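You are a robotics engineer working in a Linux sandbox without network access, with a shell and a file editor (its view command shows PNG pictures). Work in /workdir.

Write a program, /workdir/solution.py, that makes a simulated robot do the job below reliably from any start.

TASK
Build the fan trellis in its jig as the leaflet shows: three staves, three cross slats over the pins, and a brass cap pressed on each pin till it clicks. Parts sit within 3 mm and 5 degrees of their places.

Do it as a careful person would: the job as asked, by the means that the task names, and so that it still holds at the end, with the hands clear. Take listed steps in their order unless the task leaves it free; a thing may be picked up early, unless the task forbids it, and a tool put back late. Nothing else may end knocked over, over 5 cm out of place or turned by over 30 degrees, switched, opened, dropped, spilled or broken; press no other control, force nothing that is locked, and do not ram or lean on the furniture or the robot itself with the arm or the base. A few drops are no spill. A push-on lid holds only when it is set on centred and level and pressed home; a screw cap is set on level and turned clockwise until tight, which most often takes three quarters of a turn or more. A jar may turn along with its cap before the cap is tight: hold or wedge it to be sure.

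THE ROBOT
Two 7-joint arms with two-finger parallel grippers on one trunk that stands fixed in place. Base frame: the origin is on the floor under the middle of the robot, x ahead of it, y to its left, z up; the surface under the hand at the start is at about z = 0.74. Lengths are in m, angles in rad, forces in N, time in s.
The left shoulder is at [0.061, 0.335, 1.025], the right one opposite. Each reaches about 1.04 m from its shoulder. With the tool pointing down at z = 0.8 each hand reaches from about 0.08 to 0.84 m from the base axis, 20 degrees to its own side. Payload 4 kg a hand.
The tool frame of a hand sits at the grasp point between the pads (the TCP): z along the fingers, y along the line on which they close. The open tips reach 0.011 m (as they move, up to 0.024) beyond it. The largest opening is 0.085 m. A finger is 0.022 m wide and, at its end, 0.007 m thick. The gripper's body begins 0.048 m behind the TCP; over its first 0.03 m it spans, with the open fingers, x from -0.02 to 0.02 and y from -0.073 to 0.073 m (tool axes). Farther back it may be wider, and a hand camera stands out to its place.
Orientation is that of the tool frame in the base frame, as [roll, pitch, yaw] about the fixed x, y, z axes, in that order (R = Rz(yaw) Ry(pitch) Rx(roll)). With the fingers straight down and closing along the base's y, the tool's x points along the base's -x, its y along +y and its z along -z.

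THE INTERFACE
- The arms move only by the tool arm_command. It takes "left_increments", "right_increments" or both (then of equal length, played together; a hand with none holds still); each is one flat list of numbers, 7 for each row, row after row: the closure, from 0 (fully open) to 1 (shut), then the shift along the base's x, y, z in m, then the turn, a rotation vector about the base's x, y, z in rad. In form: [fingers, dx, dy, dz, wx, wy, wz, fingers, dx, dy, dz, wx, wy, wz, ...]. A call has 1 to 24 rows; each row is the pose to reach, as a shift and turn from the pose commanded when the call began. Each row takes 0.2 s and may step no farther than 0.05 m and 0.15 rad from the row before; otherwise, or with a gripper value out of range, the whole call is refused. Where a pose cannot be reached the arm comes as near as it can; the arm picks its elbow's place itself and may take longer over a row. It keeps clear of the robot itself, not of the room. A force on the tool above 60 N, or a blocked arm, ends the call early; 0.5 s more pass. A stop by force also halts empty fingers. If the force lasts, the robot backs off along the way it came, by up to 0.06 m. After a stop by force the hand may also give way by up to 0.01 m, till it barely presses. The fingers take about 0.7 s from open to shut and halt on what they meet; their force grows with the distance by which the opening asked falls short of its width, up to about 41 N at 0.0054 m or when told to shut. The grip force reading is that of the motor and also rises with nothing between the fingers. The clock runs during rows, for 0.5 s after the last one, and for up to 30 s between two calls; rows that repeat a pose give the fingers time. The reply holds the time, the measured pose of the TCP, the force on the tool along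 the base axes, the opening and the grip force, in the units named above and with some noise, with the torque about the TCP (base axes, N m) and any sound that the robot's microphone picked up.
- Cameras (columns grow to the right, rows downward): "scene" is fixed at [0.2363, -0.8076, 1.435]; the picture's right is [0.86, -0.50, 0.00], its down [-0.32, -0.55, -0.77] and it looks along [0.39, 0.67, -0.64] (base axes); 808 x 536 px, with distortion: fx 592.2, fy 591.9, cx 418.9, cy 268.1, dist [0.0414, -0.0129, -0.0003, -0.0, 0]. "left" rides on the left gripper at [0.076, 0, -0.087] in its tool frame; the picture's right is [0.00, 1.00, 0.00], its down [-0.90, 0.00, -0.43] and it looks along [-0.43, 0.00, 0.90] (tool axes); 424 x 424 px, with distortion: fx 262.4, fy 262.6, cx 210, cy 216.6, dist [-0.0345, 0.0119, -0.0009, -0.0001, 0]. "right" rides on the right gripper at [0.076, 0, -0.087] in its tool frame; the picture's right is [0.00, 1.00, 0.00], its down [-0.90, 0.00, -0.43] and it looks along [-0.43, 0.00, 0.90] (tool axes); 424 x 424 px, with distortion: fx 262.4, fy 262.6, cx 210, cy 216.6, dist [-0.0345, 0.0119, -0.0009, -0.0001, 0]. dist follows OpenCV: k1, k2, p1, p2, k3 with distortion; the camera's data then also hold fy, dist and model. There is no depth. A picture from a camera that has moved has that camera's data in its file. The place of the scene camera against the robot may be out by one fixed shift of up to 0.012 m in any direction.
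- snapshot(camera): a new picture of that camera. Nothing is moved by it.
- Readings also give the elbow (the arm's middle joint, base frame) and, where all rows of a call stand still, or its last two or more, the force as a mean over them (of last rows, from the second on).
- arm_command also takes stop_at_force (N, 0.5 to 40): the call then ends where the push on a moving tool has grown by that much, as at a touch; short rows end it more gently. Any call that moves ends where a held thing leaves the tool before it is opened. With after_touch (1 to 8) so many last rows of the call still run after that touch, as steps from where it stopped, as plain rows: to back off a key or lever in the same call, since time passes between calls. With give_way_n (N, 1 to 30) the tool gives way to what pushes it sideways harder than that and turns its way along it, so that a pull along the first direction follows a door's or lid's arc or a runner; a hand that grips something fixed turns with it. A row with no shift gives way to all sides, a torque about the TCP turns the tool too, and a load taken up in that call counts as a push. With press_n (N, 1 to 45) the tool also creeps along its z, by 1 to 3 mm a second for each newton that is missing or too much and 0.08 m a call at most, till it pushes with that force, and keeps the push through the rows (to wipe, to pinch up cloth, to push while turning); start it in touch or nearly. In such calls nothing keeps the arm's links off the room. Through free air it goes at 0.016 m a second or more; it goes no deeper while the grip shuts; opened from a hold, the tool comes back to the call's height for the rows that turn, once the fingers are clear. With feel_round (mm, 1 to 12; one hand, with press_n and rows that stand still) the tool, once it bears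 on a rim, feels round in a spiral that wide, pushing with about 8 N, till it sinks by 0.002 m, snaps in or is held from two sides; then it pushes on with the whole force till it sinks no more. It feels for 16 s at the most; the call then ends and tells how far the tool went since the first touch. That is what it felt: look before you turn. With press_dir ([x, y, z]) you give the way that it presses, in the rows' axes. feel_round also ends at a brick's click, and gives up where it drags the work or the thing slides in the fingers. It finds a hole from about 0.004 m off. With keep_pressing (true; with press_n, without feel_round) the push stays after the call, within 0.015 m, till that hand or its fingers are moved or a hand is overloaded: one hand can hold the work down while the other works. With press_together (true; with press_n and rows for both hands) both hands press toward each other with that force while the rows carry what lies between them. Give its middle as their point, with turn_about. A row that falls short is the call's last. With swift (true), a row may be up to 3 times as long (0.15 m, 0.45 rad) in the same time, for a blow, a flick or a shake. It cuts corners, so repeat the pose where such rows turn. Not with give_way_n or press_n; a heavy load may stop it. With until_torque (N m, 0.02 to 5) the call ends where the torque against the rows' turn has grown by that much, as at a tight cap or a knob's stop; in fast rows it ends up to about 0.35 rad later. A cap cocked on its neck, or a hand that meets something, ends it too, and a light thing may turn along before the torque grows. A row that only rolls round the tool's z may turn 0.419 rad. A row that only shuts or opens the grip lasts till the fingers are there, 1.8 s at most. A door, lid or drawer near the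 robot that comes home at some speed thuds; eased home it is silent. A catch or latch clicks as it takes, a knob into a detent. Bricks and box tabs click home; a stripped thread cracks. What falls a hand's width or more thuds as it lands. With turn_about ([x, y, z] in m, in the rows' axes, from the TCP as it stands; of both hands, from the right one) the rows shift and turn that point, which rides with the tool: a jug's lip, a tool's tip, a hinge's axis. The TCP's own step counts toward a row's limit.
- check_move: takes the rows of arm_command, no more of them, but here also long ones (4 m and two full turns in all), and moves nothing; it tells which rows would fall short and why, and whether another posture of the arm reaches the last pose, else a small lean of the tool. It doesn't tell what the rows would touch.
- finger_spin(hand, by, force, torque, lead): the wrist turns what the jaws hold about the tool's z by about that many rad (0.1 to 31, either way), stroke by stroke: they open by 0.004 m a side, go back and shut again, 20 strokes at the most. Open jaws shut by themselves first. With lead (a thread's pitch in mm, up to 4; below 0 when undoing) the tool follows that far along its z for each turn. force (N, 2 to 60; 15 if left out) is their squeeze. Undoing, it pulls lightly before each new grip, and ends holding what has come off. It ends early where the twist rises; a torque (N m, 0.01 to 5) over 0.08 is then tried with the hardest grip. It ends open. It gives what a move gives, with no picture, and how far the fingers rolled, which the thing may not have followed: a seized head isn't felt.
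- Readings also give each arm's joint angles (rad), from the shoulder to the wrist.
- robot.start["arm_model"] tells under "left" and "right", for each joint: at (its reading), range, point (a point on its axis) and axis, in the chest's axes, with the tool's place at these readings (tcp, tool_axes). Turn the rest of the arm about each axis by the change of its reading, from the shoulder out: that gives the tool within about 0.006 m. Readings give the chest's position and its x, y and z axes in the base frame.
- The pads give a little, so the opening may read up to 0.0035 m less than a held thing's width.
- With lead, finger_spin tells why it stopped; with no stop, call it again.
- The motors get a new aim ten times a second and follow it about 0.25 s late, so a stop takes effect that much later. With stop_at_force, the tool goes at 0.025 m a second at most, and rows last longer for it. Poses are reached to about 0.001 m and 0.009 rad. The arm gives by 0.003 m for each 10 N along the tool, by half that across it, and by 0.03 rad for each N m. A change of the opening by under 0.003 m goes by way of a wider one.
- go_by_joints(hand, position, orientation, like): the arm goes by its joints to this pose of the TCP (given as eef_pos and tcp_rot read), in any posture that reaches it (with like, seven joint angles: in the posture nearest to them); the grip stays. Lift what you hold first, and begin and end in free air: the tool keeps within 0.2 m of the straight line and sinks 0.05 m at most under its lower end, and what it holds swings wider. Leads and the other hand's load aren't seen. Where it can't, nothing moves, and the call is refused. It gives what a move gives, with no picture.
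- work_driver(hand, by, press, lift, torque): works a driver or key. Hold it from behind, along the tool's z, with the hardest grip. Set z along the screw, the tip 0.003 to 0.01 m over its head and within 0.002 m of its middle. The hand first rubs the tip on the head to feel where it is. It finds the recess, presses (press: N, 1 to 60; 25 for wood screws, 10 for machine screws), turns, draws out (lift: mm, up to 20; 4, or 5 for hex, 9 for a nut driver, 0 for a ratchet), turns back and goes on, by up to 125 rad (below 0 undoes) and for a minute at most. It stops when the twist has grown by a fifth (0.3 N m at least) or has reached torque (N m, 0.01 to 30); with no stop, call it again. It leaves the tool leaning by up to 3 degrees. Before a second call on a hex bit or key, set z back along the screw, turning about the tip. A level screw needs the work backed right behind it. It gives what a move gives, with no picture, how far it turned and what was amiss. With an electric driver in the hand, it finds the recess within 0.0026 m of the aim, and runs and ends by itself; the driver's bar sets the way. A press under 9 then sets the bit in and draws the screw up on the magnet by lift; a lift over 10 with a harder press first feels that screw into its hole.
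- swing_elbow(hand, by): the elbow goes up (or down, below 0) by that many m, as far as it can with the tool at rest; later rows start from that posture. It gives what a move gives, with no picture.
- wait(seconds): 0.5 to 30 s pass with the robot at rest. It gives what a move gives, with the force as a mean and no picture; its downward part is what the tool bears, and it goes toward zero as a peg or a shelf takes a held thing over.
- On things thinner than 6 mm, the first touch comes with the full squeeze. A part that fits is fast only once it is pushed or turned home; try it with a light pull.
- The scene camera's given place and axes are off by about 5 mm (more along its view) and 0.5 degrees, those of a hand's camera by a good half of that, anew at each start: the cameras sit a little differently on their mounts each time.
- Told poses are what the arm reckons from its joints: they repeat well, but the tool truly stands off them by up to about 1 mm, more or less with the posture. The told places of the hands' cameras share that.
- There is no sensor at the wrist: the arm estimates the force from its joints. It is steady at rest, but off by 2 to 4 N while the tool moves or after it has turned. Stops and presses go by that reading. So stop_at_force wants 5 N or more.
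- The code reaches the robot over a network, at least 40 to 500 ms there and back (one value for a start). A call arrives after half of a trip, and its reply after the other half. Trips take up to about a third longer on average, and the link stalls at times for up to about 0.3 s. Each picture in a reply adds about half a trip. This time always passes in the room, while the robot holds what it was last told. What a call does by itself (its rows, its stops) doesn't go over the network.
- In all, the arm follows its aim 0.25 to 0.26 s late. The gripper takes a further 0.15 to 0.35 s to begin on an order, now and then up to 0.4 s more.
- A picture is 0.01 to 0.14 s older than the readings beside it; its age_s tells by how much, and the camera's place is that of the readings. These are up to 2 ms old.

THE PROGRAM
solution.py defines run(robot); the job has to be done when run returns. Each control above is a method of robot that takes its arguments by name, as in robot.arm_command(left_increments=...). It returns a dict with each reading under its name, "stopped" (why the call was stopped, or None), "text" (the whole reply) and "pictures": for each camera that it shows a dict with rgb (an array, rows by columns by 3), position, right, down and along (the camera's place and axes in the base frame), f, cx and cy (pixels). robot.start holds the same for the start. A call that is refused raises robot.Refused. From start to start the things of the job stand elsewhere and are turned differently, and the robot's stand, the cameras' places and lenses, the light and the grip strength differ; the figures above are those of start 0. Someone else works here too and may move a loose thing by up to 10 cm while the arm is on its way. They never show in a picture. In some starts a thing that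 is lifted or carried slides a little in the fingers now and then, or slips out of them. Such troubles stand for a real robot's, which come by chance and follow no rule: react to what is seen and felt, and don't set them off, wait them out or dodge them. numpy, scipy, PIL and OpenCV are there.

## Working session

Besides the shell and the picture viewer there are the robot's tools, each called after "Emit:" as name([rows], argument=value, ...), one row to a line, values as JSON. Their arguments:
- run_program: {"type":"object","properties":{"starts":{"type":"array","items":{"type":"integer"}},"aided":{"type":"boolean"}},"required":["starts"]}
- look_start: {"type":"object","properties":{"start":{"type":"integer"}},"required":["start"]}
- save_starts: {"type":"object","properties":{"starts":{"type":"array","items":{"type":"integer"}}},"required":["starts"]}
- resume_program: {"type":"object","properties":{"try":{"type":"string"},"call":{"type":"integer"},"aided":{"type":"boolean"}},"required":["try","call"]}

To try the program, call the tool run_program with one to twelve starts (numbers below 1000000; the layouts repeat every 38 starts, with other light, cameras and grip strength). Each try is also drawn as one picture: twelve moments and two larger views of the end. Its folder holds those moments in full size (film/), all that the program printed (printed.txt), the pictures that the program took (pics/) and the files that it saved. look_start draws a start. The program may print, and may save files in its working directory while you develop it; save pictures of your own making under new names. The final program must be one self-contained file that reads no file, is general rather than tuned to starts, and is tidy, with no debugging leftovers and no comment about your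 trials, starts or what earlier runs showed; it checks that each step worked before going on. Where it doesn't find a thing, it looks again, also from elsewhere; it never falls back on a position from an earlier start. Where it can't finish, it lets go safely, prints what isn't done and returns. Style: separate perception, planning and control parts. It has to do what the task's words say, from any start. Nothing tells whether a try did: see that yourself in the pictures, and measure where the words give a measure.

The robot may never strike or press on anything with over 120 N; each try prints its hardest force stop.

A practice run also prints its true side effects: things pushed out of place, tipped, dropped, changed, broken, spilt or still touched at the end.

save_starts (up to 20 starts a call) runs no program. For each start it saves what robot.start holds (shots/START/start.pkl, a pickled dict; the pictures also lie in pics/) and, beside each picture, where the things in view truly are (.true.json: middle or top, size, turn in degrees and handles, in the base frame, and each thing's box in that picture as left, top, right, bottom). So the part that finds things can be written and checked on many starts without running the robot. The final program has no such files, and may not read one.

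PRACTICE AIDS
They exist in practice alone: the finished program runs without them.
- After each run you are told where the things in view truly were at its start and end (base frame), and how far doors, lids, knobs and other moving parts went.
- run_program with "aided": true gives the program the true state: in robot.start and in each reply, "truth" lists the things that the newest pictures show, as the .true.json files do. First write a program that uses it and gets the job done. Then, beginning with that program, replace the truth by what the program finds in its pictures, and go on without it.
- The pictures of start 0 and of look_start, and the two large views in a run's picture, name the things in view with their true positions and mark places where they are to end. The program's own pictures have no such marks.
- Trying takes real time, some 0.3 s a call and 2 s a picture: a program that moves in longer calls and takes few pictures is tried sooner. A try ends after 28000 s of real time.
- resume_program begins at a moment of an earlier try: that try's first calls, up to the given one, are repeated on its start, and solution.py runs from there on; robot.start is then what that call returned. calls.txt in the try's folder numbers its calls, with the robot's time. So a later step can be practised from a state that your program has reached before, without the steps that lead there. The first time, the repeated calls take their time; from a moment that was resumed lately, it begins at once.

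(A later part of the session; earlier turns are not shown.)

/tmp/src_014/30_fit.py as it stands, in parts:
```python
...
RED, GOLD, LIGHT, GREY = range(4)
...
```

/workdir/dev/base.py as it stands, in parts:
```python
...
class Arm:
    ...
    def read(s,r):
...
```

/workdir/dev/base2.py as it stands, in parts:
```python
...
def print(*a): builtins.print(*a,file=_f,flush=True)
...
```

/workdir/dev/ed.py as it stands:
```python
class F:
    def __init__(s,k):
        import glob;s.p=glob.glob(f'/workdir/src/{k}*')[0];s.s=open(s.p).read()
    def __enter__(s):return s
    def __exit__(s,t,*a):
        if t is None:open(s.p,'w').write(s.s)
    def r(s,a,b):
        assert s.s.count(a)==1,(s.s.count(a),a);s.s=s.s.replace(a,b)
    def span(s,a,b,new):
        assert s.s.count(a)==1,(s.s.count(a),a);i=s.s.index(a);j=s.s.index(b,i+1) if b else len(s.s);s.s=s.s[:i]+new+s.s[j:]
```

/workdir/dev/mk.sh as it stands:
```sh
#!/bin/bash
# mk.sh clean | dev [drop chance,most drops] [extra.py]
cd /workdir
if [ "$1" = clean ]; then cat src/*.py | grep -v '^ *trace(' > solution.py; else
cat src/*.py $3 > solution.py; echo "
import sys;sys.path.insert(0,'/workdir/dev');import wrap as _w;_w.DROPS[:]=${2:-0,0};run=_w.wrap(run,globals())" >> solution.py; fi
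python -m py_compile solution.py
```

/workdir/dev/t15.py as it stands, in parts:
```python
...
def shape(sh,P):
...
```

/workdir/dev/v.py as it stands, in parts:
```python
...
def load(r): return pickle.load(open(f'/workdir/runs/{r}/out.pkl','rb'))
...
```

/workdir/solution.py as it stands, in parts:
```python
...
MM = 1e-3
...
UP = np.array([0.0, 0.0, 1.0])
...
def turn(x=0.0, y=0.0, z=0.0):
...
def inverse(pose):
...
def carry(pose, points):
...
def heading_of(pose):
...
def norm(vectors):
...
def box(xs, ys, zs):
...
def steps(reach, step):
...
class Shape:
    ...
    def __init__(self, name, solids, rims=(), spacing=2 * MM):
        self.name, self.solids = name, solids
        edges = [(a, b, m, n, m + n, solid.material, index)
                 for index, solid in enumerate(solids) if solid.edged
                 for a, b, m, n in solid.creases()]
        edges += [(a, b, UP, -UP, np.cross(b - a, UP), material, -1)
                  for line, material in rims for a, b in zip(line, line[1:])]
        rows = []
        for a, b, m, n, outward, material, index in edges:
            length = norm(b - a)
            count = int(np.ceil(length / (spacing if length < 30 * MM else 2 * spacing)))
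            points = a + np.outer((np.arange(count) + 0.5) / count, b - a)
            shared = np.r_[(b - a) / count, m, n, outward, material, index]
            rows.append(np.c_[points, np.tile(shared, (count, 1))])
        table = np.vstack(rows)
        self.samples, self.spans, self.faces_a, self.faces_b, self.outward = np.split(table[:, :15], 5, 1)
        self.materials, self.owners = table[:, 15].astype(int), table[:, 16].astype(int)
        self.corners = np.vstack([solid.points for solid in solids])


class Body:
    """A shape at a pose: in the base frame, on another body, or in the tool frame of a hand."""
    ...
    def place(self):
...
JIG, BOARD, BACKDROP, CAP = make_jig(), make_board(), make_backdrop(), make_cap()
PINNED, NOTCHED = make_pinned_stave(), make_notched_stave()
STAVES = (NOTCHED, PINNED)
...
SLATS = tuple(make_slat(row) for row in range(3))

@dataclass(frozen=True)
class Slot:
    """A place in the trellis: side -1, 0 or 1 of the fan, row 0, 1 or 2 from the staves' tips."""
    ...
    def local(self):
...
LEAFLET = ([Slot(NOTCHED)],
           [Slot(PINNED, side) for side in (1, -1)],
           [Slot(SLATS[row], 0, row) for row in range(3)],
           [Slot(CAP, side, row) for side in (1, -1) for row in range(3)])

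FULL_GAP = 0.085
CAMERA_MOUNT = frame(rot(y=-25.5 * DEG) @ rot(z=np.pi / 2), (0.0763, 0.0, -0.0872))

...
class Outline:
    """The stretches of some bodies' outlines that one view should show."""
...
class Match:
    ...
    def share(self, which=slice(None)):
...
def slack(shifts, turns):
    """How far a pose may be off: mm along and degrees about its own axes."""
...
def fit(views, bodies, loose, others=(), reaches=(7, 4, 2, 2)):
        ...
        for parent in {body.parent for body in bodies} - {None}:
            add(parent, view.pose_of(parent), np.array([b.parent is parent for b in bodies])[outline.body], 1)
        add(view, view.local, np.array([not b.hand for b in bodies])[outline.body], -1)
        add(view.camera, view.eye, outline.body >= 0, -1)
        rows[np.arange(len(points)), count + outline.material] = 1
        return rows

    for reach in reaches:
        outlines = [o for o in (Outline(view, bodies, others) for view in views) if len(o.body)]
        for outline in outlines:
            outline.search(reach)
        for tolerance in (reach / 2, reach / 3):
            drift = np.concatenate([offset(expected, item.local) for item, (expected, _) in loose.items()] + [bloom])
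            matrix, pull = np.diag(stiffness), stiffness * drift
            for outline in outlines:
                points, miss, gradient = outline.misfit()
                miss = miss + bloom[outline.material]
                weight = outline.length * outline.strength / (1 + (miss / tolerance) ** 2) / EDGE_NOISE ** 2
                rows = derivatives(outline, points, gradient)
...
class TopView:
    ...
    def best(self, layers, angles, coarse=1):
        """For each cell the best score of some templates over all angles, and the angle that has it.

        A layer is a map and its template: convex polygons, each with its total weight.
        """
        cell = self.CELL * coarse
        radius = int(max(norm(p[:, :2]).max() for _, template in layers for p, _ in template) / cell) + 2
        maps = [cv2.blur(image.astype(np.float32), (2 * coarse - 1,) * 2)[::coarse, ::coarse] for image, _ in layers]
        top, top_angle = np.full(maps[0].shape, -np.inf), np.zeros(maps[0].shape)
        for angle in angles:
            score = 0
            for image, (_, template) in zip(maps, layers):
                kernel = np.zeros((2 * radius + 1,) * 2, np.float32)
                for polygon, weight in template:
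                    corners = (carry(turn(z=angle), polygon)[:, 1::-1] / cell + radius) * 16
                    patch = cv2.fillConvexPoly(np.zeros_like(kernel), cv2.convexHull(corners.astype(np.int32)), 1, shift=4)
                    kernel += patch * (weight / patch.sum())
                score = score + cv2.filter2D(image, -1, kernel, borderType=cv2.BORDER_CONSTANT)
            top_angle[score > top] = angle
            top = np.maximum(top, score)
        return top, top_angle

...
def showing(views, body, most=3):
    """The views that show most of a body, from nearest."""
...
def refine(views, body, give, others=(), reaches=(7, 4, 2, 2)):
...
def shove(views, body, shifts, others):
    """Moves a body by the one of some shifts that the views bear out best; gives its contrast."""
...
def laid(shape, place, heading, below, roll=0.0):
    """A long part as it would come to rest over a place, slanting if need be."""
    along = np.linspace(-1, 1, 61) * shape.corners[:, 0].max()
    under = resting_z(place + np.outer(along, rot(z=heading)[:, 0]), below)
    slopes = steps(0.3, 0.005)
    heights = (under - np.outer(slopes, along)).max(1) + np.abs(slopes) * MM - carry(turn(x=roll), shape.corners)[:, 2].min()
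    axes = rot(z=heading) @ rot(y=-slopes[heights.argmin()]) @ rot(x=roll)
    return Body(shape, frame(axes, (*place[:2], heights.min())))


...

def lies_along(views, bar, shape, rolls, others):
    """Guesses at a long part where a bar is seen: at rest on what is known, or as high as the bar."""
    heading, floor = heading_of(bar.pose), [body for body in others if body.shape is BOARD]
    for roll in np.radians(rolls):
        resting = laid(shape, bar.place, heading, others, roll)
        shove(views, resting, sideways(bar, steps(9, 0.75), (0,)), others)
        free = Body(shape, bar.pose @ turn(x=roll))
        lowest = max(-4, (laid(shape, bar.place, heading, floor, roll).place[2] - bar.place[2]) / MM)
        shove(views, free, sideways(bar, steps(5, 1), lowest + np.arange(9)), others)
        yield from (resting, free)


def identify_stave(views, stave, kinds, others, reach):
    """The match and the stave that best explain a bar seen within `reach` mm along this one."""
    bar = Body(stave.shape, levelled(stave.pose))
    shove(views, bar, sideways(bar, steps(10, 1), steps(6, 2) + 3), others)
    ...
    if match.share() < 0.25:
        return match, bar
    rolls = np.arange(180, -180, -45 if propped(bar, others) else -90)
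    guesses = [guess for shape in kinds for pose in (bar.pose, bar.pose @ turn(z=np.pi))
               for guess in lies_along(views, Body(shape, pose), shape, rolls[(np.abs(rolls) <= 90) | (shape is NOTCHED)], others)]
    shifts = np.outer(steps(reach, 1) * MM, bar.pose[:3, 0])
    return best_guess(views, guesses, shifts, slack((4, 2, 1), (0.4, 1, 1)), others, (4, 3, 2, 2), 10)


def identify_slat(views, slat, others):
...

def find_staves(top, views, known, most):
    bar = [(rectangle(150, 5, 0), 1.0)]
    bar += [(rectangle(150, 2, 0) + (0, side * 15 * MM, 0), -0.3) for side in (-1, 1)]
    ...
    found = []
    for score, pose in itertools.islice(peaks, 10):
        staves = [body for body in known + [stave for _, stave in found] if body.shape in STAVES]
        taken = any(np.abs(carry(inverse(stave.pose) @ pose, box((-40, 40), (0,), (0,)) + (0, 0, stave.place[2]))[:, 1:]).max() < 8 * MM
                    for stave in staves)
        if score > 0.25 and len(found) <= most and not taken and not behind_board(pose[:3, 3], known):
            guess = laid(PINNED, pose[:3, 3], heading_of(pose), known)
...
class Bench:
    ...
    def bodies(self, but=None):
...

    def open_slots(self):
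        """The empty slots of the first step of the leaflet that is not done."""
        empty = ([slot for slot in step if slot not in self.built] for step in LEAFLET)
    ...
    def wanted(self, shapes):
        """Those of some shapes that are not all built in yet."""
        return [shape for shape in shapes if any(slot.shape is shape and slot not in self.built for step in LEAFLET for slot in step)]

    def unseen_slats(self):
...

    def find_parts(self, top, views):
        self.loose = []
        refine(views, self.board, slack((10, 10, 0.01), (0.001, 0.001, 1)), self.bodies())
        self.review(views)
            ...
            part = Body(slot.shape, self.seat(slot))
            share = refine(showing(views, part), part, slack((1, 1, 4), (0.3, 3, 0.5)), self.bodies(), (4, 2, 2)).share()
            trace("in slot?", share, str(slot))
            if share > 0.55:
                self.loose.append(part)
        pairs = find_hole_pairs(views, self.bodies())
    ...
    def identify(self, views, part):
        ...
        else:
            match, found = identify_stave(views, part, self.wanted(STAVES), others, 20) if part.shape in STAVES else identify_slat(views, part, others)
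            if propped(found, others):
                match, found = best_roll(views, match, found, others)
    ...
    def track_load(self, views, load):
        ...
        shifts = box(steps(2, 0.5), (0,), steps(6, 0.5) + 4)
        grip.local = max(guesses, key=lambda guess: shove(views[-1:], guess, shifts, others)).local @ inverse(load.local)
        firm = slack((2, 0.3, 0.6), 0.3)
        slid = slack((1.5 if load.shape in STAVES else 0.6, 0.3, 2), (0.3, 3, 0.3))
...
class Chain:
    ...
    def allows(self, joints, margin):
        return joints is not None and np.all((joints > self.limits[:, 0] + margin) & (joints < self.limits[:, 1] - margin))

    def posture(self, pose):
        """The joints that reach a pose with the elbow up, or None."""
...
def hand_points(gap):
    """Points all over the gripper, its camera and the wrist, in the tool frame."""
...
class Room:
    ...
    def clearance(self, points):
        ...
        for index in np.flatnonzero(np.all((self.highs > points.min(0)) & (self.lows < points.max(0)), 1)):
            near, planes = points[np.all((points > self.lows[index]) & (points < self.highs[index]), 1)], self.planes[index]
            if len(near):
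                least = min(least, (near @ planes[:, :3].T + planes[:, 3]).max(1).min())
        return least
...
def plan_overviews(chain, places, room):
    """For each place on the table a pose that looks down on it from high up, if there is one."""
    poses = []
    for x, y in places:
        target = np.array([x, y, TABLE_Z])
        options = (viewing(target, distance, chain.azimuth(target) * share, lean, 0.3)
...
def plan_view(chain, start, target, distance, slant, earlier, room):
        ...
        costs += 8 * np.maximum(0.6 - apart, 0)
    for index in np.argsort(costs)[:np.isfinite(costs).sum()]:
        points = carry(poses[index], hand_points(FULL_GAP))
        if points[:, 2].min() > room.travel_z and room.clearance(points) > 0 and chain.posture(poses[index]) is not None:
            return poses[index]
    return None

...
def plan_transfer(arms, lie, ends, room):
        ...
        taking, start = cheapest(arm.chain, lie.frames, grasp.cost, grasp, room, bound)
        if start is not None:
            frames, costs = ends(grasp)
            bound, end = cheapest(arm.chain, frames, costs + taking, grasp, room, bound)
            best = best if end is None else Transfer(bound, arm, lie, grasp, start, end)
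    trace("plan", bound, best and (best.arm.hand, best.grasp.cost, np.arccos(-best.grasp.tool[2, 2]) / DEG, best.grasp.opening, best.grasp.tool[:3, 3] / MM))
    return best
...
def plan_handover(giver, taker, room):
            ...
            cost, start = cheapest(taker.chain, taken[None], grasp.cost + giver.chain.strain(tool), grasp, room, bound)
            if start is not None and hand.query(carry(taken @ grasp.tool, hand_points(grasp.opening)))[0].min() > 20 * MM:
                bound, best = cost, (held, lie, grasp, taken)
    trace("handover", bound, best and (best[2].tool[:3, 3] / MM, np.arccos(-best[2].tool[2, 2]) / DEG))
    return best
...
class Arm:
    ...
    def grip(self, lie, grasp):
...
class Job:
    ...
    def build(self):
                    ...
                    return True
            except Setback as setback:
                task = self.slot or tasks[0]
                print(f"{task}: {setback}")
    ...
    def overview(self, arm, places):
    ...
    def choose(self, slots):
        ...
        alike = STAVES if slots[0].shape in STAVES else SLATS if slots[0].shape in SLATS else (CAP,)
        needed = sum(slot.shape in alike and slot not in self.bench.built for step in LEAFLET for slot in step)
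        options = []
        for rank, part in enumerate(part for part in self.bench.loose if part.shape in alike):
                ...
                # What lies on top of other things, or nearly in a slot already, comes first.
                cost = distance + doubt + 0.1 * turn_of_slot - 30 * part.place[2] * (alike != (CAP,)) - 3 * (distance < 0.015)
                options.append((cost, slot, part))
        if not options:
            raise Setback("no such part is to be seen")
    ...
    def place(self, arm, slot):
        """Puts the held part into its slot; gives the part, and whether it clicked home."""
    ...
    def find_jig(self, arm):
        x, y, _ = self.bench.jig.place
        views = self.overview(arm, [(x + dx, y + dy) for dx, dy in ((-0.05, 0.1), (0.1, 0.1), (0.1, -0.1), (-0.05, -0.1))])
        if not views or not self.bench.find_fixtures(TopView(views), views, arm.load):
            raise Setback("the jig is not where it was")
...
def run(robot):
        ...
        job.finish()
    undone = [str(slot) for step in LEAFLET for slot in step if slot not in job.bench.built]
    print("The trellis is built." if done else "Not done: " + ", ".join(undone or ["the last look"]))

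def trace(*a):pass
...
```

```bash
cd /workdir; cat > /tmp/e.py <<'E'
exec(open('/workdir/dev/ed.py').read())
with F('20') as f:
    f.r('''for side in (1, -1) for row in range(3)])

FULL_GAP''','''for side in (1, -1) for row in range(3)])
SLOTS = [slot for step in LEAFLET for slot in step]

FULL_GAP''')
    f.r('''        self.corners = np.vstack([solid.points for solid in solids])
''','''        self.corners = np.vstack([solid.points for solid in solids])
        self.half_length = self.corners[:, 0].max()
''')
with F('40') as f:
    f.r('''                    patch = cv2.fillConvexPoly(np.zeros_like(kernel), cv2.convexHull(corners.astype(np.int32)), 1, shift=4)
''','''                    hull = cv2.convexHull(corners.astype(np.int32))
                    patch = cv2.fillConvexPoly(np.zeros_like(kernel), hull, 1, shift=4)
''')
    f.r('''    outlines = [o for o in (Outline(view, bodies, others) for view in views) if len(o.body)]
    contrast = sum((o.contrast(shifts @ o.view.local[:3, :3].T if body.hand else shifts) for o in outlines), -norm(shifts))
''','''    contrast = -norm(shifts)
    for outline in outlines_in(views, bodies, others):
        contrast += outline.contrast(shifts @ outline.view.local[:3, :3].T if body.hand else shifts)
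''')
    f.r('''    slopes = steps(0.3, 0.005)
    heights = (under - np.outer(slopes, along)).max(1) + np.abs(slopes) * MM - carry(turn(x=roll), shape.corners)[:, 2].min()
''','''    slopes, bottom = steps(0.3, 0.005), carry(turn(x=roll), shape.corners)[:, 2].min()
    heights = (under - np.outer(slopes, along)).max(1) + np.abs(slopes) * MM - bottom
''')
    f.r('''    guesses = [guess for shape in kinds for pose in (bar.pose, bar.pose @ turn(z=np.pi))
               for guess in lies_along(views, Body(shape, pose), shape, rolls[(np.abs(rolls) <= 90) | (shape is NOTCHED)], others)]
''','''    possible = {NOTCHED: rolls, PINNED: rolls[np.abs(rolls) <= 90]}
    guesses = [guess for shape in kinds for pose in (bar.pose, bar.pose @ turn(z=np.pi))
               for guess in lies_along(views, Body(shape, pose), possible[shape], others)]
''')
    f.r('''def lies_along(views, bar, shape, rolls, others):''','''def lies_along(views, bar, rolls, others):''')
    f.r('''    heading, floor = heading_of(bar.pose), [body''','''    shape, heading, floor = bar.shape, heading_of(bar.pose), [body''')
    f.span('''        staves = [body for body in known + [stave for _''','''        if score > 0.25 and''','''        taken = any(lined_up(pose, body) for body in known + [stave for _, stave in found] if body.shape in STAVES)
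''')
    f.r('''def find_staves(top, views, known, most):
''','''def lined_up(pose, stave):
    """Whether the x axis of a pose at z = 0 runs right under a stave."""
    stretch = box((-40, 40), (0,), (0,)) + stave.place[2] * UP
    return np.abs(carry(inverse(stave.pose) @ pose, stretch)[:, 1:]).max() < 8 * MM


def find_staves(top, views, known, most):
    """Long, reddish bars that are not known yet, as staves."""
''')
    f.r('''        return [shape for shape in shapes if any(slot.shape is shape and slot not in self.built for step in LEAFLET for slot in step)]
''','''        return [shape for shape in shapes if any(slot.shape is shape for slot in self.empty_slots())]
''')
    f.r('''    def open_slots(self):
''','''    def empty_slots(self):
        return [slot for slot in SLOTS if slot not in self.built]

    def open_slots(self):
''')
    f.r('''            share = refine(showing(views, part), part, slack((1, 1, 4), (0.3, 3, 0.5)), self.bodies(), (4, 2, 2)).share()
            trace("in slot?", share, str(slot))
            if share > 0.55:
''','''            match = refine(showing(views, part), part, slack((1, 1, 4), (0.3, 3, 0.5)), self.bodies(), (4, 2, 2))
            if match.share() > 0.55:
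''')
    f.r('''            match, found = identify_stave(views, part, self.wanted(STAVES), others, 20) if part.shape in STAVES else identify_slat(views, part, others)
''','''            match, found = (identify_slat(views, part, others) if part.shape in SLATS
                            else identify_stave(views, part, self.wanted(STAVES), others, 20))
''')
    f.r('''        grip.local = max(guesses, key=lambda guess: shove(views[-1:], guess, shifts, others)).local @ inverse(load.local)
''','''        likeliest = max(guesses, key=lambda guess: shove(views[-1:], guess, shifts, others))
        grip.local = likeliest.local @ inverse(load.local)
''')
    f.r('''    def find_parts(self, top, views):
''','''    def find_parts(self, top, views):
        """Checks what is built in, and finds all loose parts anew."""
''')
    f.s=f.s.replace('.corners[:, 0].max()','.half_length')
with F('30') as f:
    f.r('''        outlines = [o for o in (Outline(view, bodies, others) for view in views) if len(o.body)]
''','''        outlines = outlines_in(views, bodies, others)
''')
    f.r('''@dataclass
class Match:''','''def outlines_in(views, bodies, others):
    outlines = (Outline(view, bodies, others) for view in views)
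    return [outline for outline in outlines if len(outline.body)]


@dataclass
class Match:''')
with F('50') as f:
    f.r('''        return joints is not None and np.all((joints > self.limits[:, 0] + margin) & (joints < self.limits[:, 1] - margin))
''','''        low, high = self.limits.T
        return joints is not None and np.all((joints > low + margin) & (joints < high - margin))
''')
    f.r('''            near, planes = points[np.all((points > self.lows[index]) & (points < self.highs[index]), 1)], self.planes[index]
            if len(near):
''','''            near = points[np.all((points > self.lows[index]) & (points < self.highs[index]), 1)]
            if len(near):
                planes = self.planes[index]
''')
    f.r('''    for index in np.argsort(costs)[:np.isfinite(costs).sum()]:
        points = carry(poses[index], hand_points(FULL_GAP))
        if points[:, 2].min() > room.travel_z and room.clearance(points) > 0 and chain.posture(poses[index]) is not None:
            return poses[index]
''','''    for pose in poses[np.argsort(costs)[:np.isfinite(costs).sum()]]:
        points = carry(pose, hand_points(FULL_GAP))
        if points[:, 2].min() > room.travel_z and room.clearance(points) > 0 and chain.posture(pose) is not None:
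            return pose
''')
    f.r('''    poses = []
    for back, aside, higher in ((0.06, 0.05, 0.015), (0, 0.022, 0.003)) if shape is CAP else ((0, 0.04, 0.025), (0, 0, 0.012)):
''','''    stands = ((0.06, 0.05, 0.015), (0, 0.022, 0.003)) if shape is CAP else ((0, 0.04, 0.025), (0, 0, 0.012))
    poses = []
    for back, aside, higher in stands:
''')
    f.r('''            if start is not None and hand.query(carry(taken @ grasp.tool, hand_points(grasp.opening)))[0].min() > 20 * MM:
                bound, best = cost, (held, lie, grasp, taken)
''','''            if start is not None:
                apart, _ = hand.query(carry(taken @ grasp.tool, hand_points(grasp.opening)))
                if apart.min() > 20 * MM:
                    bound, best = cost, (held, lie, grasp, taken)
''')
    f.s=f.s.replace('.corners[:, 0].max()','.half_length')
with F('70') as f:
    f.r('''        needed = sum(slot.shape in alike and slot not in self.bench.built for step in LEAFLET for slot in step)
''','''        needed = sum(slot.shape in alike for slot in self.bench.empty_slots())
''')
    f.r('''                cost = distance + doubt + 0.1 * turn_of_slot - 30 * part.place[2] * (alike != (CAP,)) - 3 * (distance < 0.015)
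                options.append((cost, slot, part))
''','''                urgency = 30 * part.place[2] * (part.shape is not CAP) + 3 * (distance < 0.015)
                options.append((distance + doubt + 0.1 * turn_of_slot - urgency, slot, part))
''')
    f.r('''        x, y, _ = self.bench.jig.place
        views = self.overview(arm, [(x + dx, y + dy) for dx, dy in ((-0.05, 0.1), (0.1, 0.1), (0.1, -0.1), (-0.05, -0.1))])
''','''        """Looks round for a jig that has been moved, with the load still in the hand."""
        views = self.overview(arm, self.bench.jig.place[:2] + [(-0.05, 0.1), (0.1, 0.1), (0.1, -0.1), (-0.05, -0.1)])
''')
    f.r('''    undone = [str(slot) for step in LEAFLET for slot in step if slot not in job.bench.built]
''','''    undone = [str(slot) for slot in job.bench.empty_slots()]
''')
    f.r('''            except Setback as setback:
                task = self.slot''','''            except (Setback, np.linalg.LinAlgError) as setback:
                task = self.slot''')
E
python /tmp/e.py; dev/mk.sh clean; awk 'length>120' solution.py; cat > dev/unused.py <<'E'
import ast,re,collections
s=open('/workdir/solution.py').read();t=ast.parse(s);W=collections.Counter(re.findall(r'\w+',s))
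for n in ast.walk(t):
    if isinstance(n,(ast.FunctionDef,ast.ClassDef)) and W[n.name]<2:print('def',n.name)
    if isinstance(n,ast.alias) and W[n.asname or n.name]<2:print('import',n.name)
    if isinstance(n,ast.FunctionDef):
        loads={x.id for x in ast.walk(n) if isinstance(x,ast.Name) and isinstance(x.ctx,ast.Load)}
        st={x.id for x in ast.walk(n) if isinstance(x,ast.Name) and isinstance(x.ctx,ast.Store)}|{a.arg for a in n.args.args}
        if st-loads-{'_'}:print(n.name,st-loads-{'_'})
L={x.attr for x in ast.walk(t) if isinstance(x,ast.Attribute) and isinstance(x.ctx,ast.Load)}|{x.id for x in ast.walk(t) if isinstance(x,ast.Name) and isinstance(x.ctx,ast.Load)}
print({x.attr for x in ast.walk(t) if isinstance(x,ast.Attribute) and isinstance(x.ctx,ast.Store)}-L,{x.id for x in ast.walk(t) if isinstance(x,ast.Name) and isinstance(x.ctx,ast.Store)}-L)
E
python dev/unused.py; wc -l solution.py; sleep 420; cat /tmp/t27_base.txt
```

```text
def __str__
parking {'self'}
set() {'_', 'GREY'}
2294 solution.py
```

```bash
cd /workdir; for i in $(seq 56); do grep -q done /tmp/t27_base.txt && break; sleep 10; done; cat /tmp/t27_base.txt | cut -c1-140
```

```text
(no output)
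```

```bash
cd /workdir; for i in $(seq 56); do grep -q done /tmp/t27_base.txt && break; sleep 10; done; cat /tmp/t27_base.txt | cut -c1-140
```

```text
013_39:41 bra e8 t0; bra e9 t0
013_39:74 bra e8 t0
013_46:471 bra e109 t0 [0.407, -0.062, 0.78]
013_46:511 bra e109 t0 [0.407, -0.062, 0.78]
013_47:228 bra e11 t90
013_47:374 bra e8 t90
013_47:418 bra e11 t90
013_47:680 bra e8 t0
013_57:541 bra e153 t0 [0.404, 0.01, 0.747]
014_59:435 bra e9 t180
014_61:128 bra e7 t0
014_61:204 bra e8 t0
014_61:288 pin e30 t5 [0.622, -0.064, 0.786]; bra e8 t0
014_62:41 bra e135 t0 [0.425, -0.15, 0.747]
014_75:193 sho e999 t0 [0.753, -0.14, 0.761]
011_10:267 pin(kind) e11 t90; bra e176 t0 [0.505, -0.095, 0.747]
011_24:293 not e10 t90
011_24:524 not(kind) e14 t90
011_26:886 pin(kind) e10 t90
011_9:810 bra e13 t90
234 surveys 214 clean; time 8.838687719442905
done
```

```bash
cd /workdir; dev/mk.sh dev; cat > /tmp/e.py <<'E'
exec(open('/workdir/dev/ed.py').read())
with F('40') as f:
    f.r('''        disc = cv2.getStructuringElement(cv2.MORPH_ELLIPSE, (17, 17))
        dark = np.clip(cv2.morphologyEx(colours[..., LIGHT], cv2.MORPH_BLACKHAT, disc) - 0.3, 0, 1) * (redness < 0.9)
        ridge = cv2.morphologyEx(redness, cv2.MORPH_TOPHAT, disc)
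''','''        small, large = (cv2.getStructuringElement(cv2.MORPH_ELLIPSE, (size, size)) for size in (17, 25))
        dark = np.clip(cv2.morphologyEx(colours[..., LIGHT], cv2.MORPH_BLACKHAT, small) - 0.3, 0, 1) * (redness < 0.9)
        ridge = cv2.morphologyEx(redness, cv2.MORPH_TOPHAT, large)
''')
E
python /tmp/e.py; (nice python dev/t27.py '013_* 014_* 011_*' 1 > /tmp/t27_var.txt 2>&1; echo done >> /tmp/t27_var.txt) > /dev/null 2>&1 &
```

```text
(no output)
```

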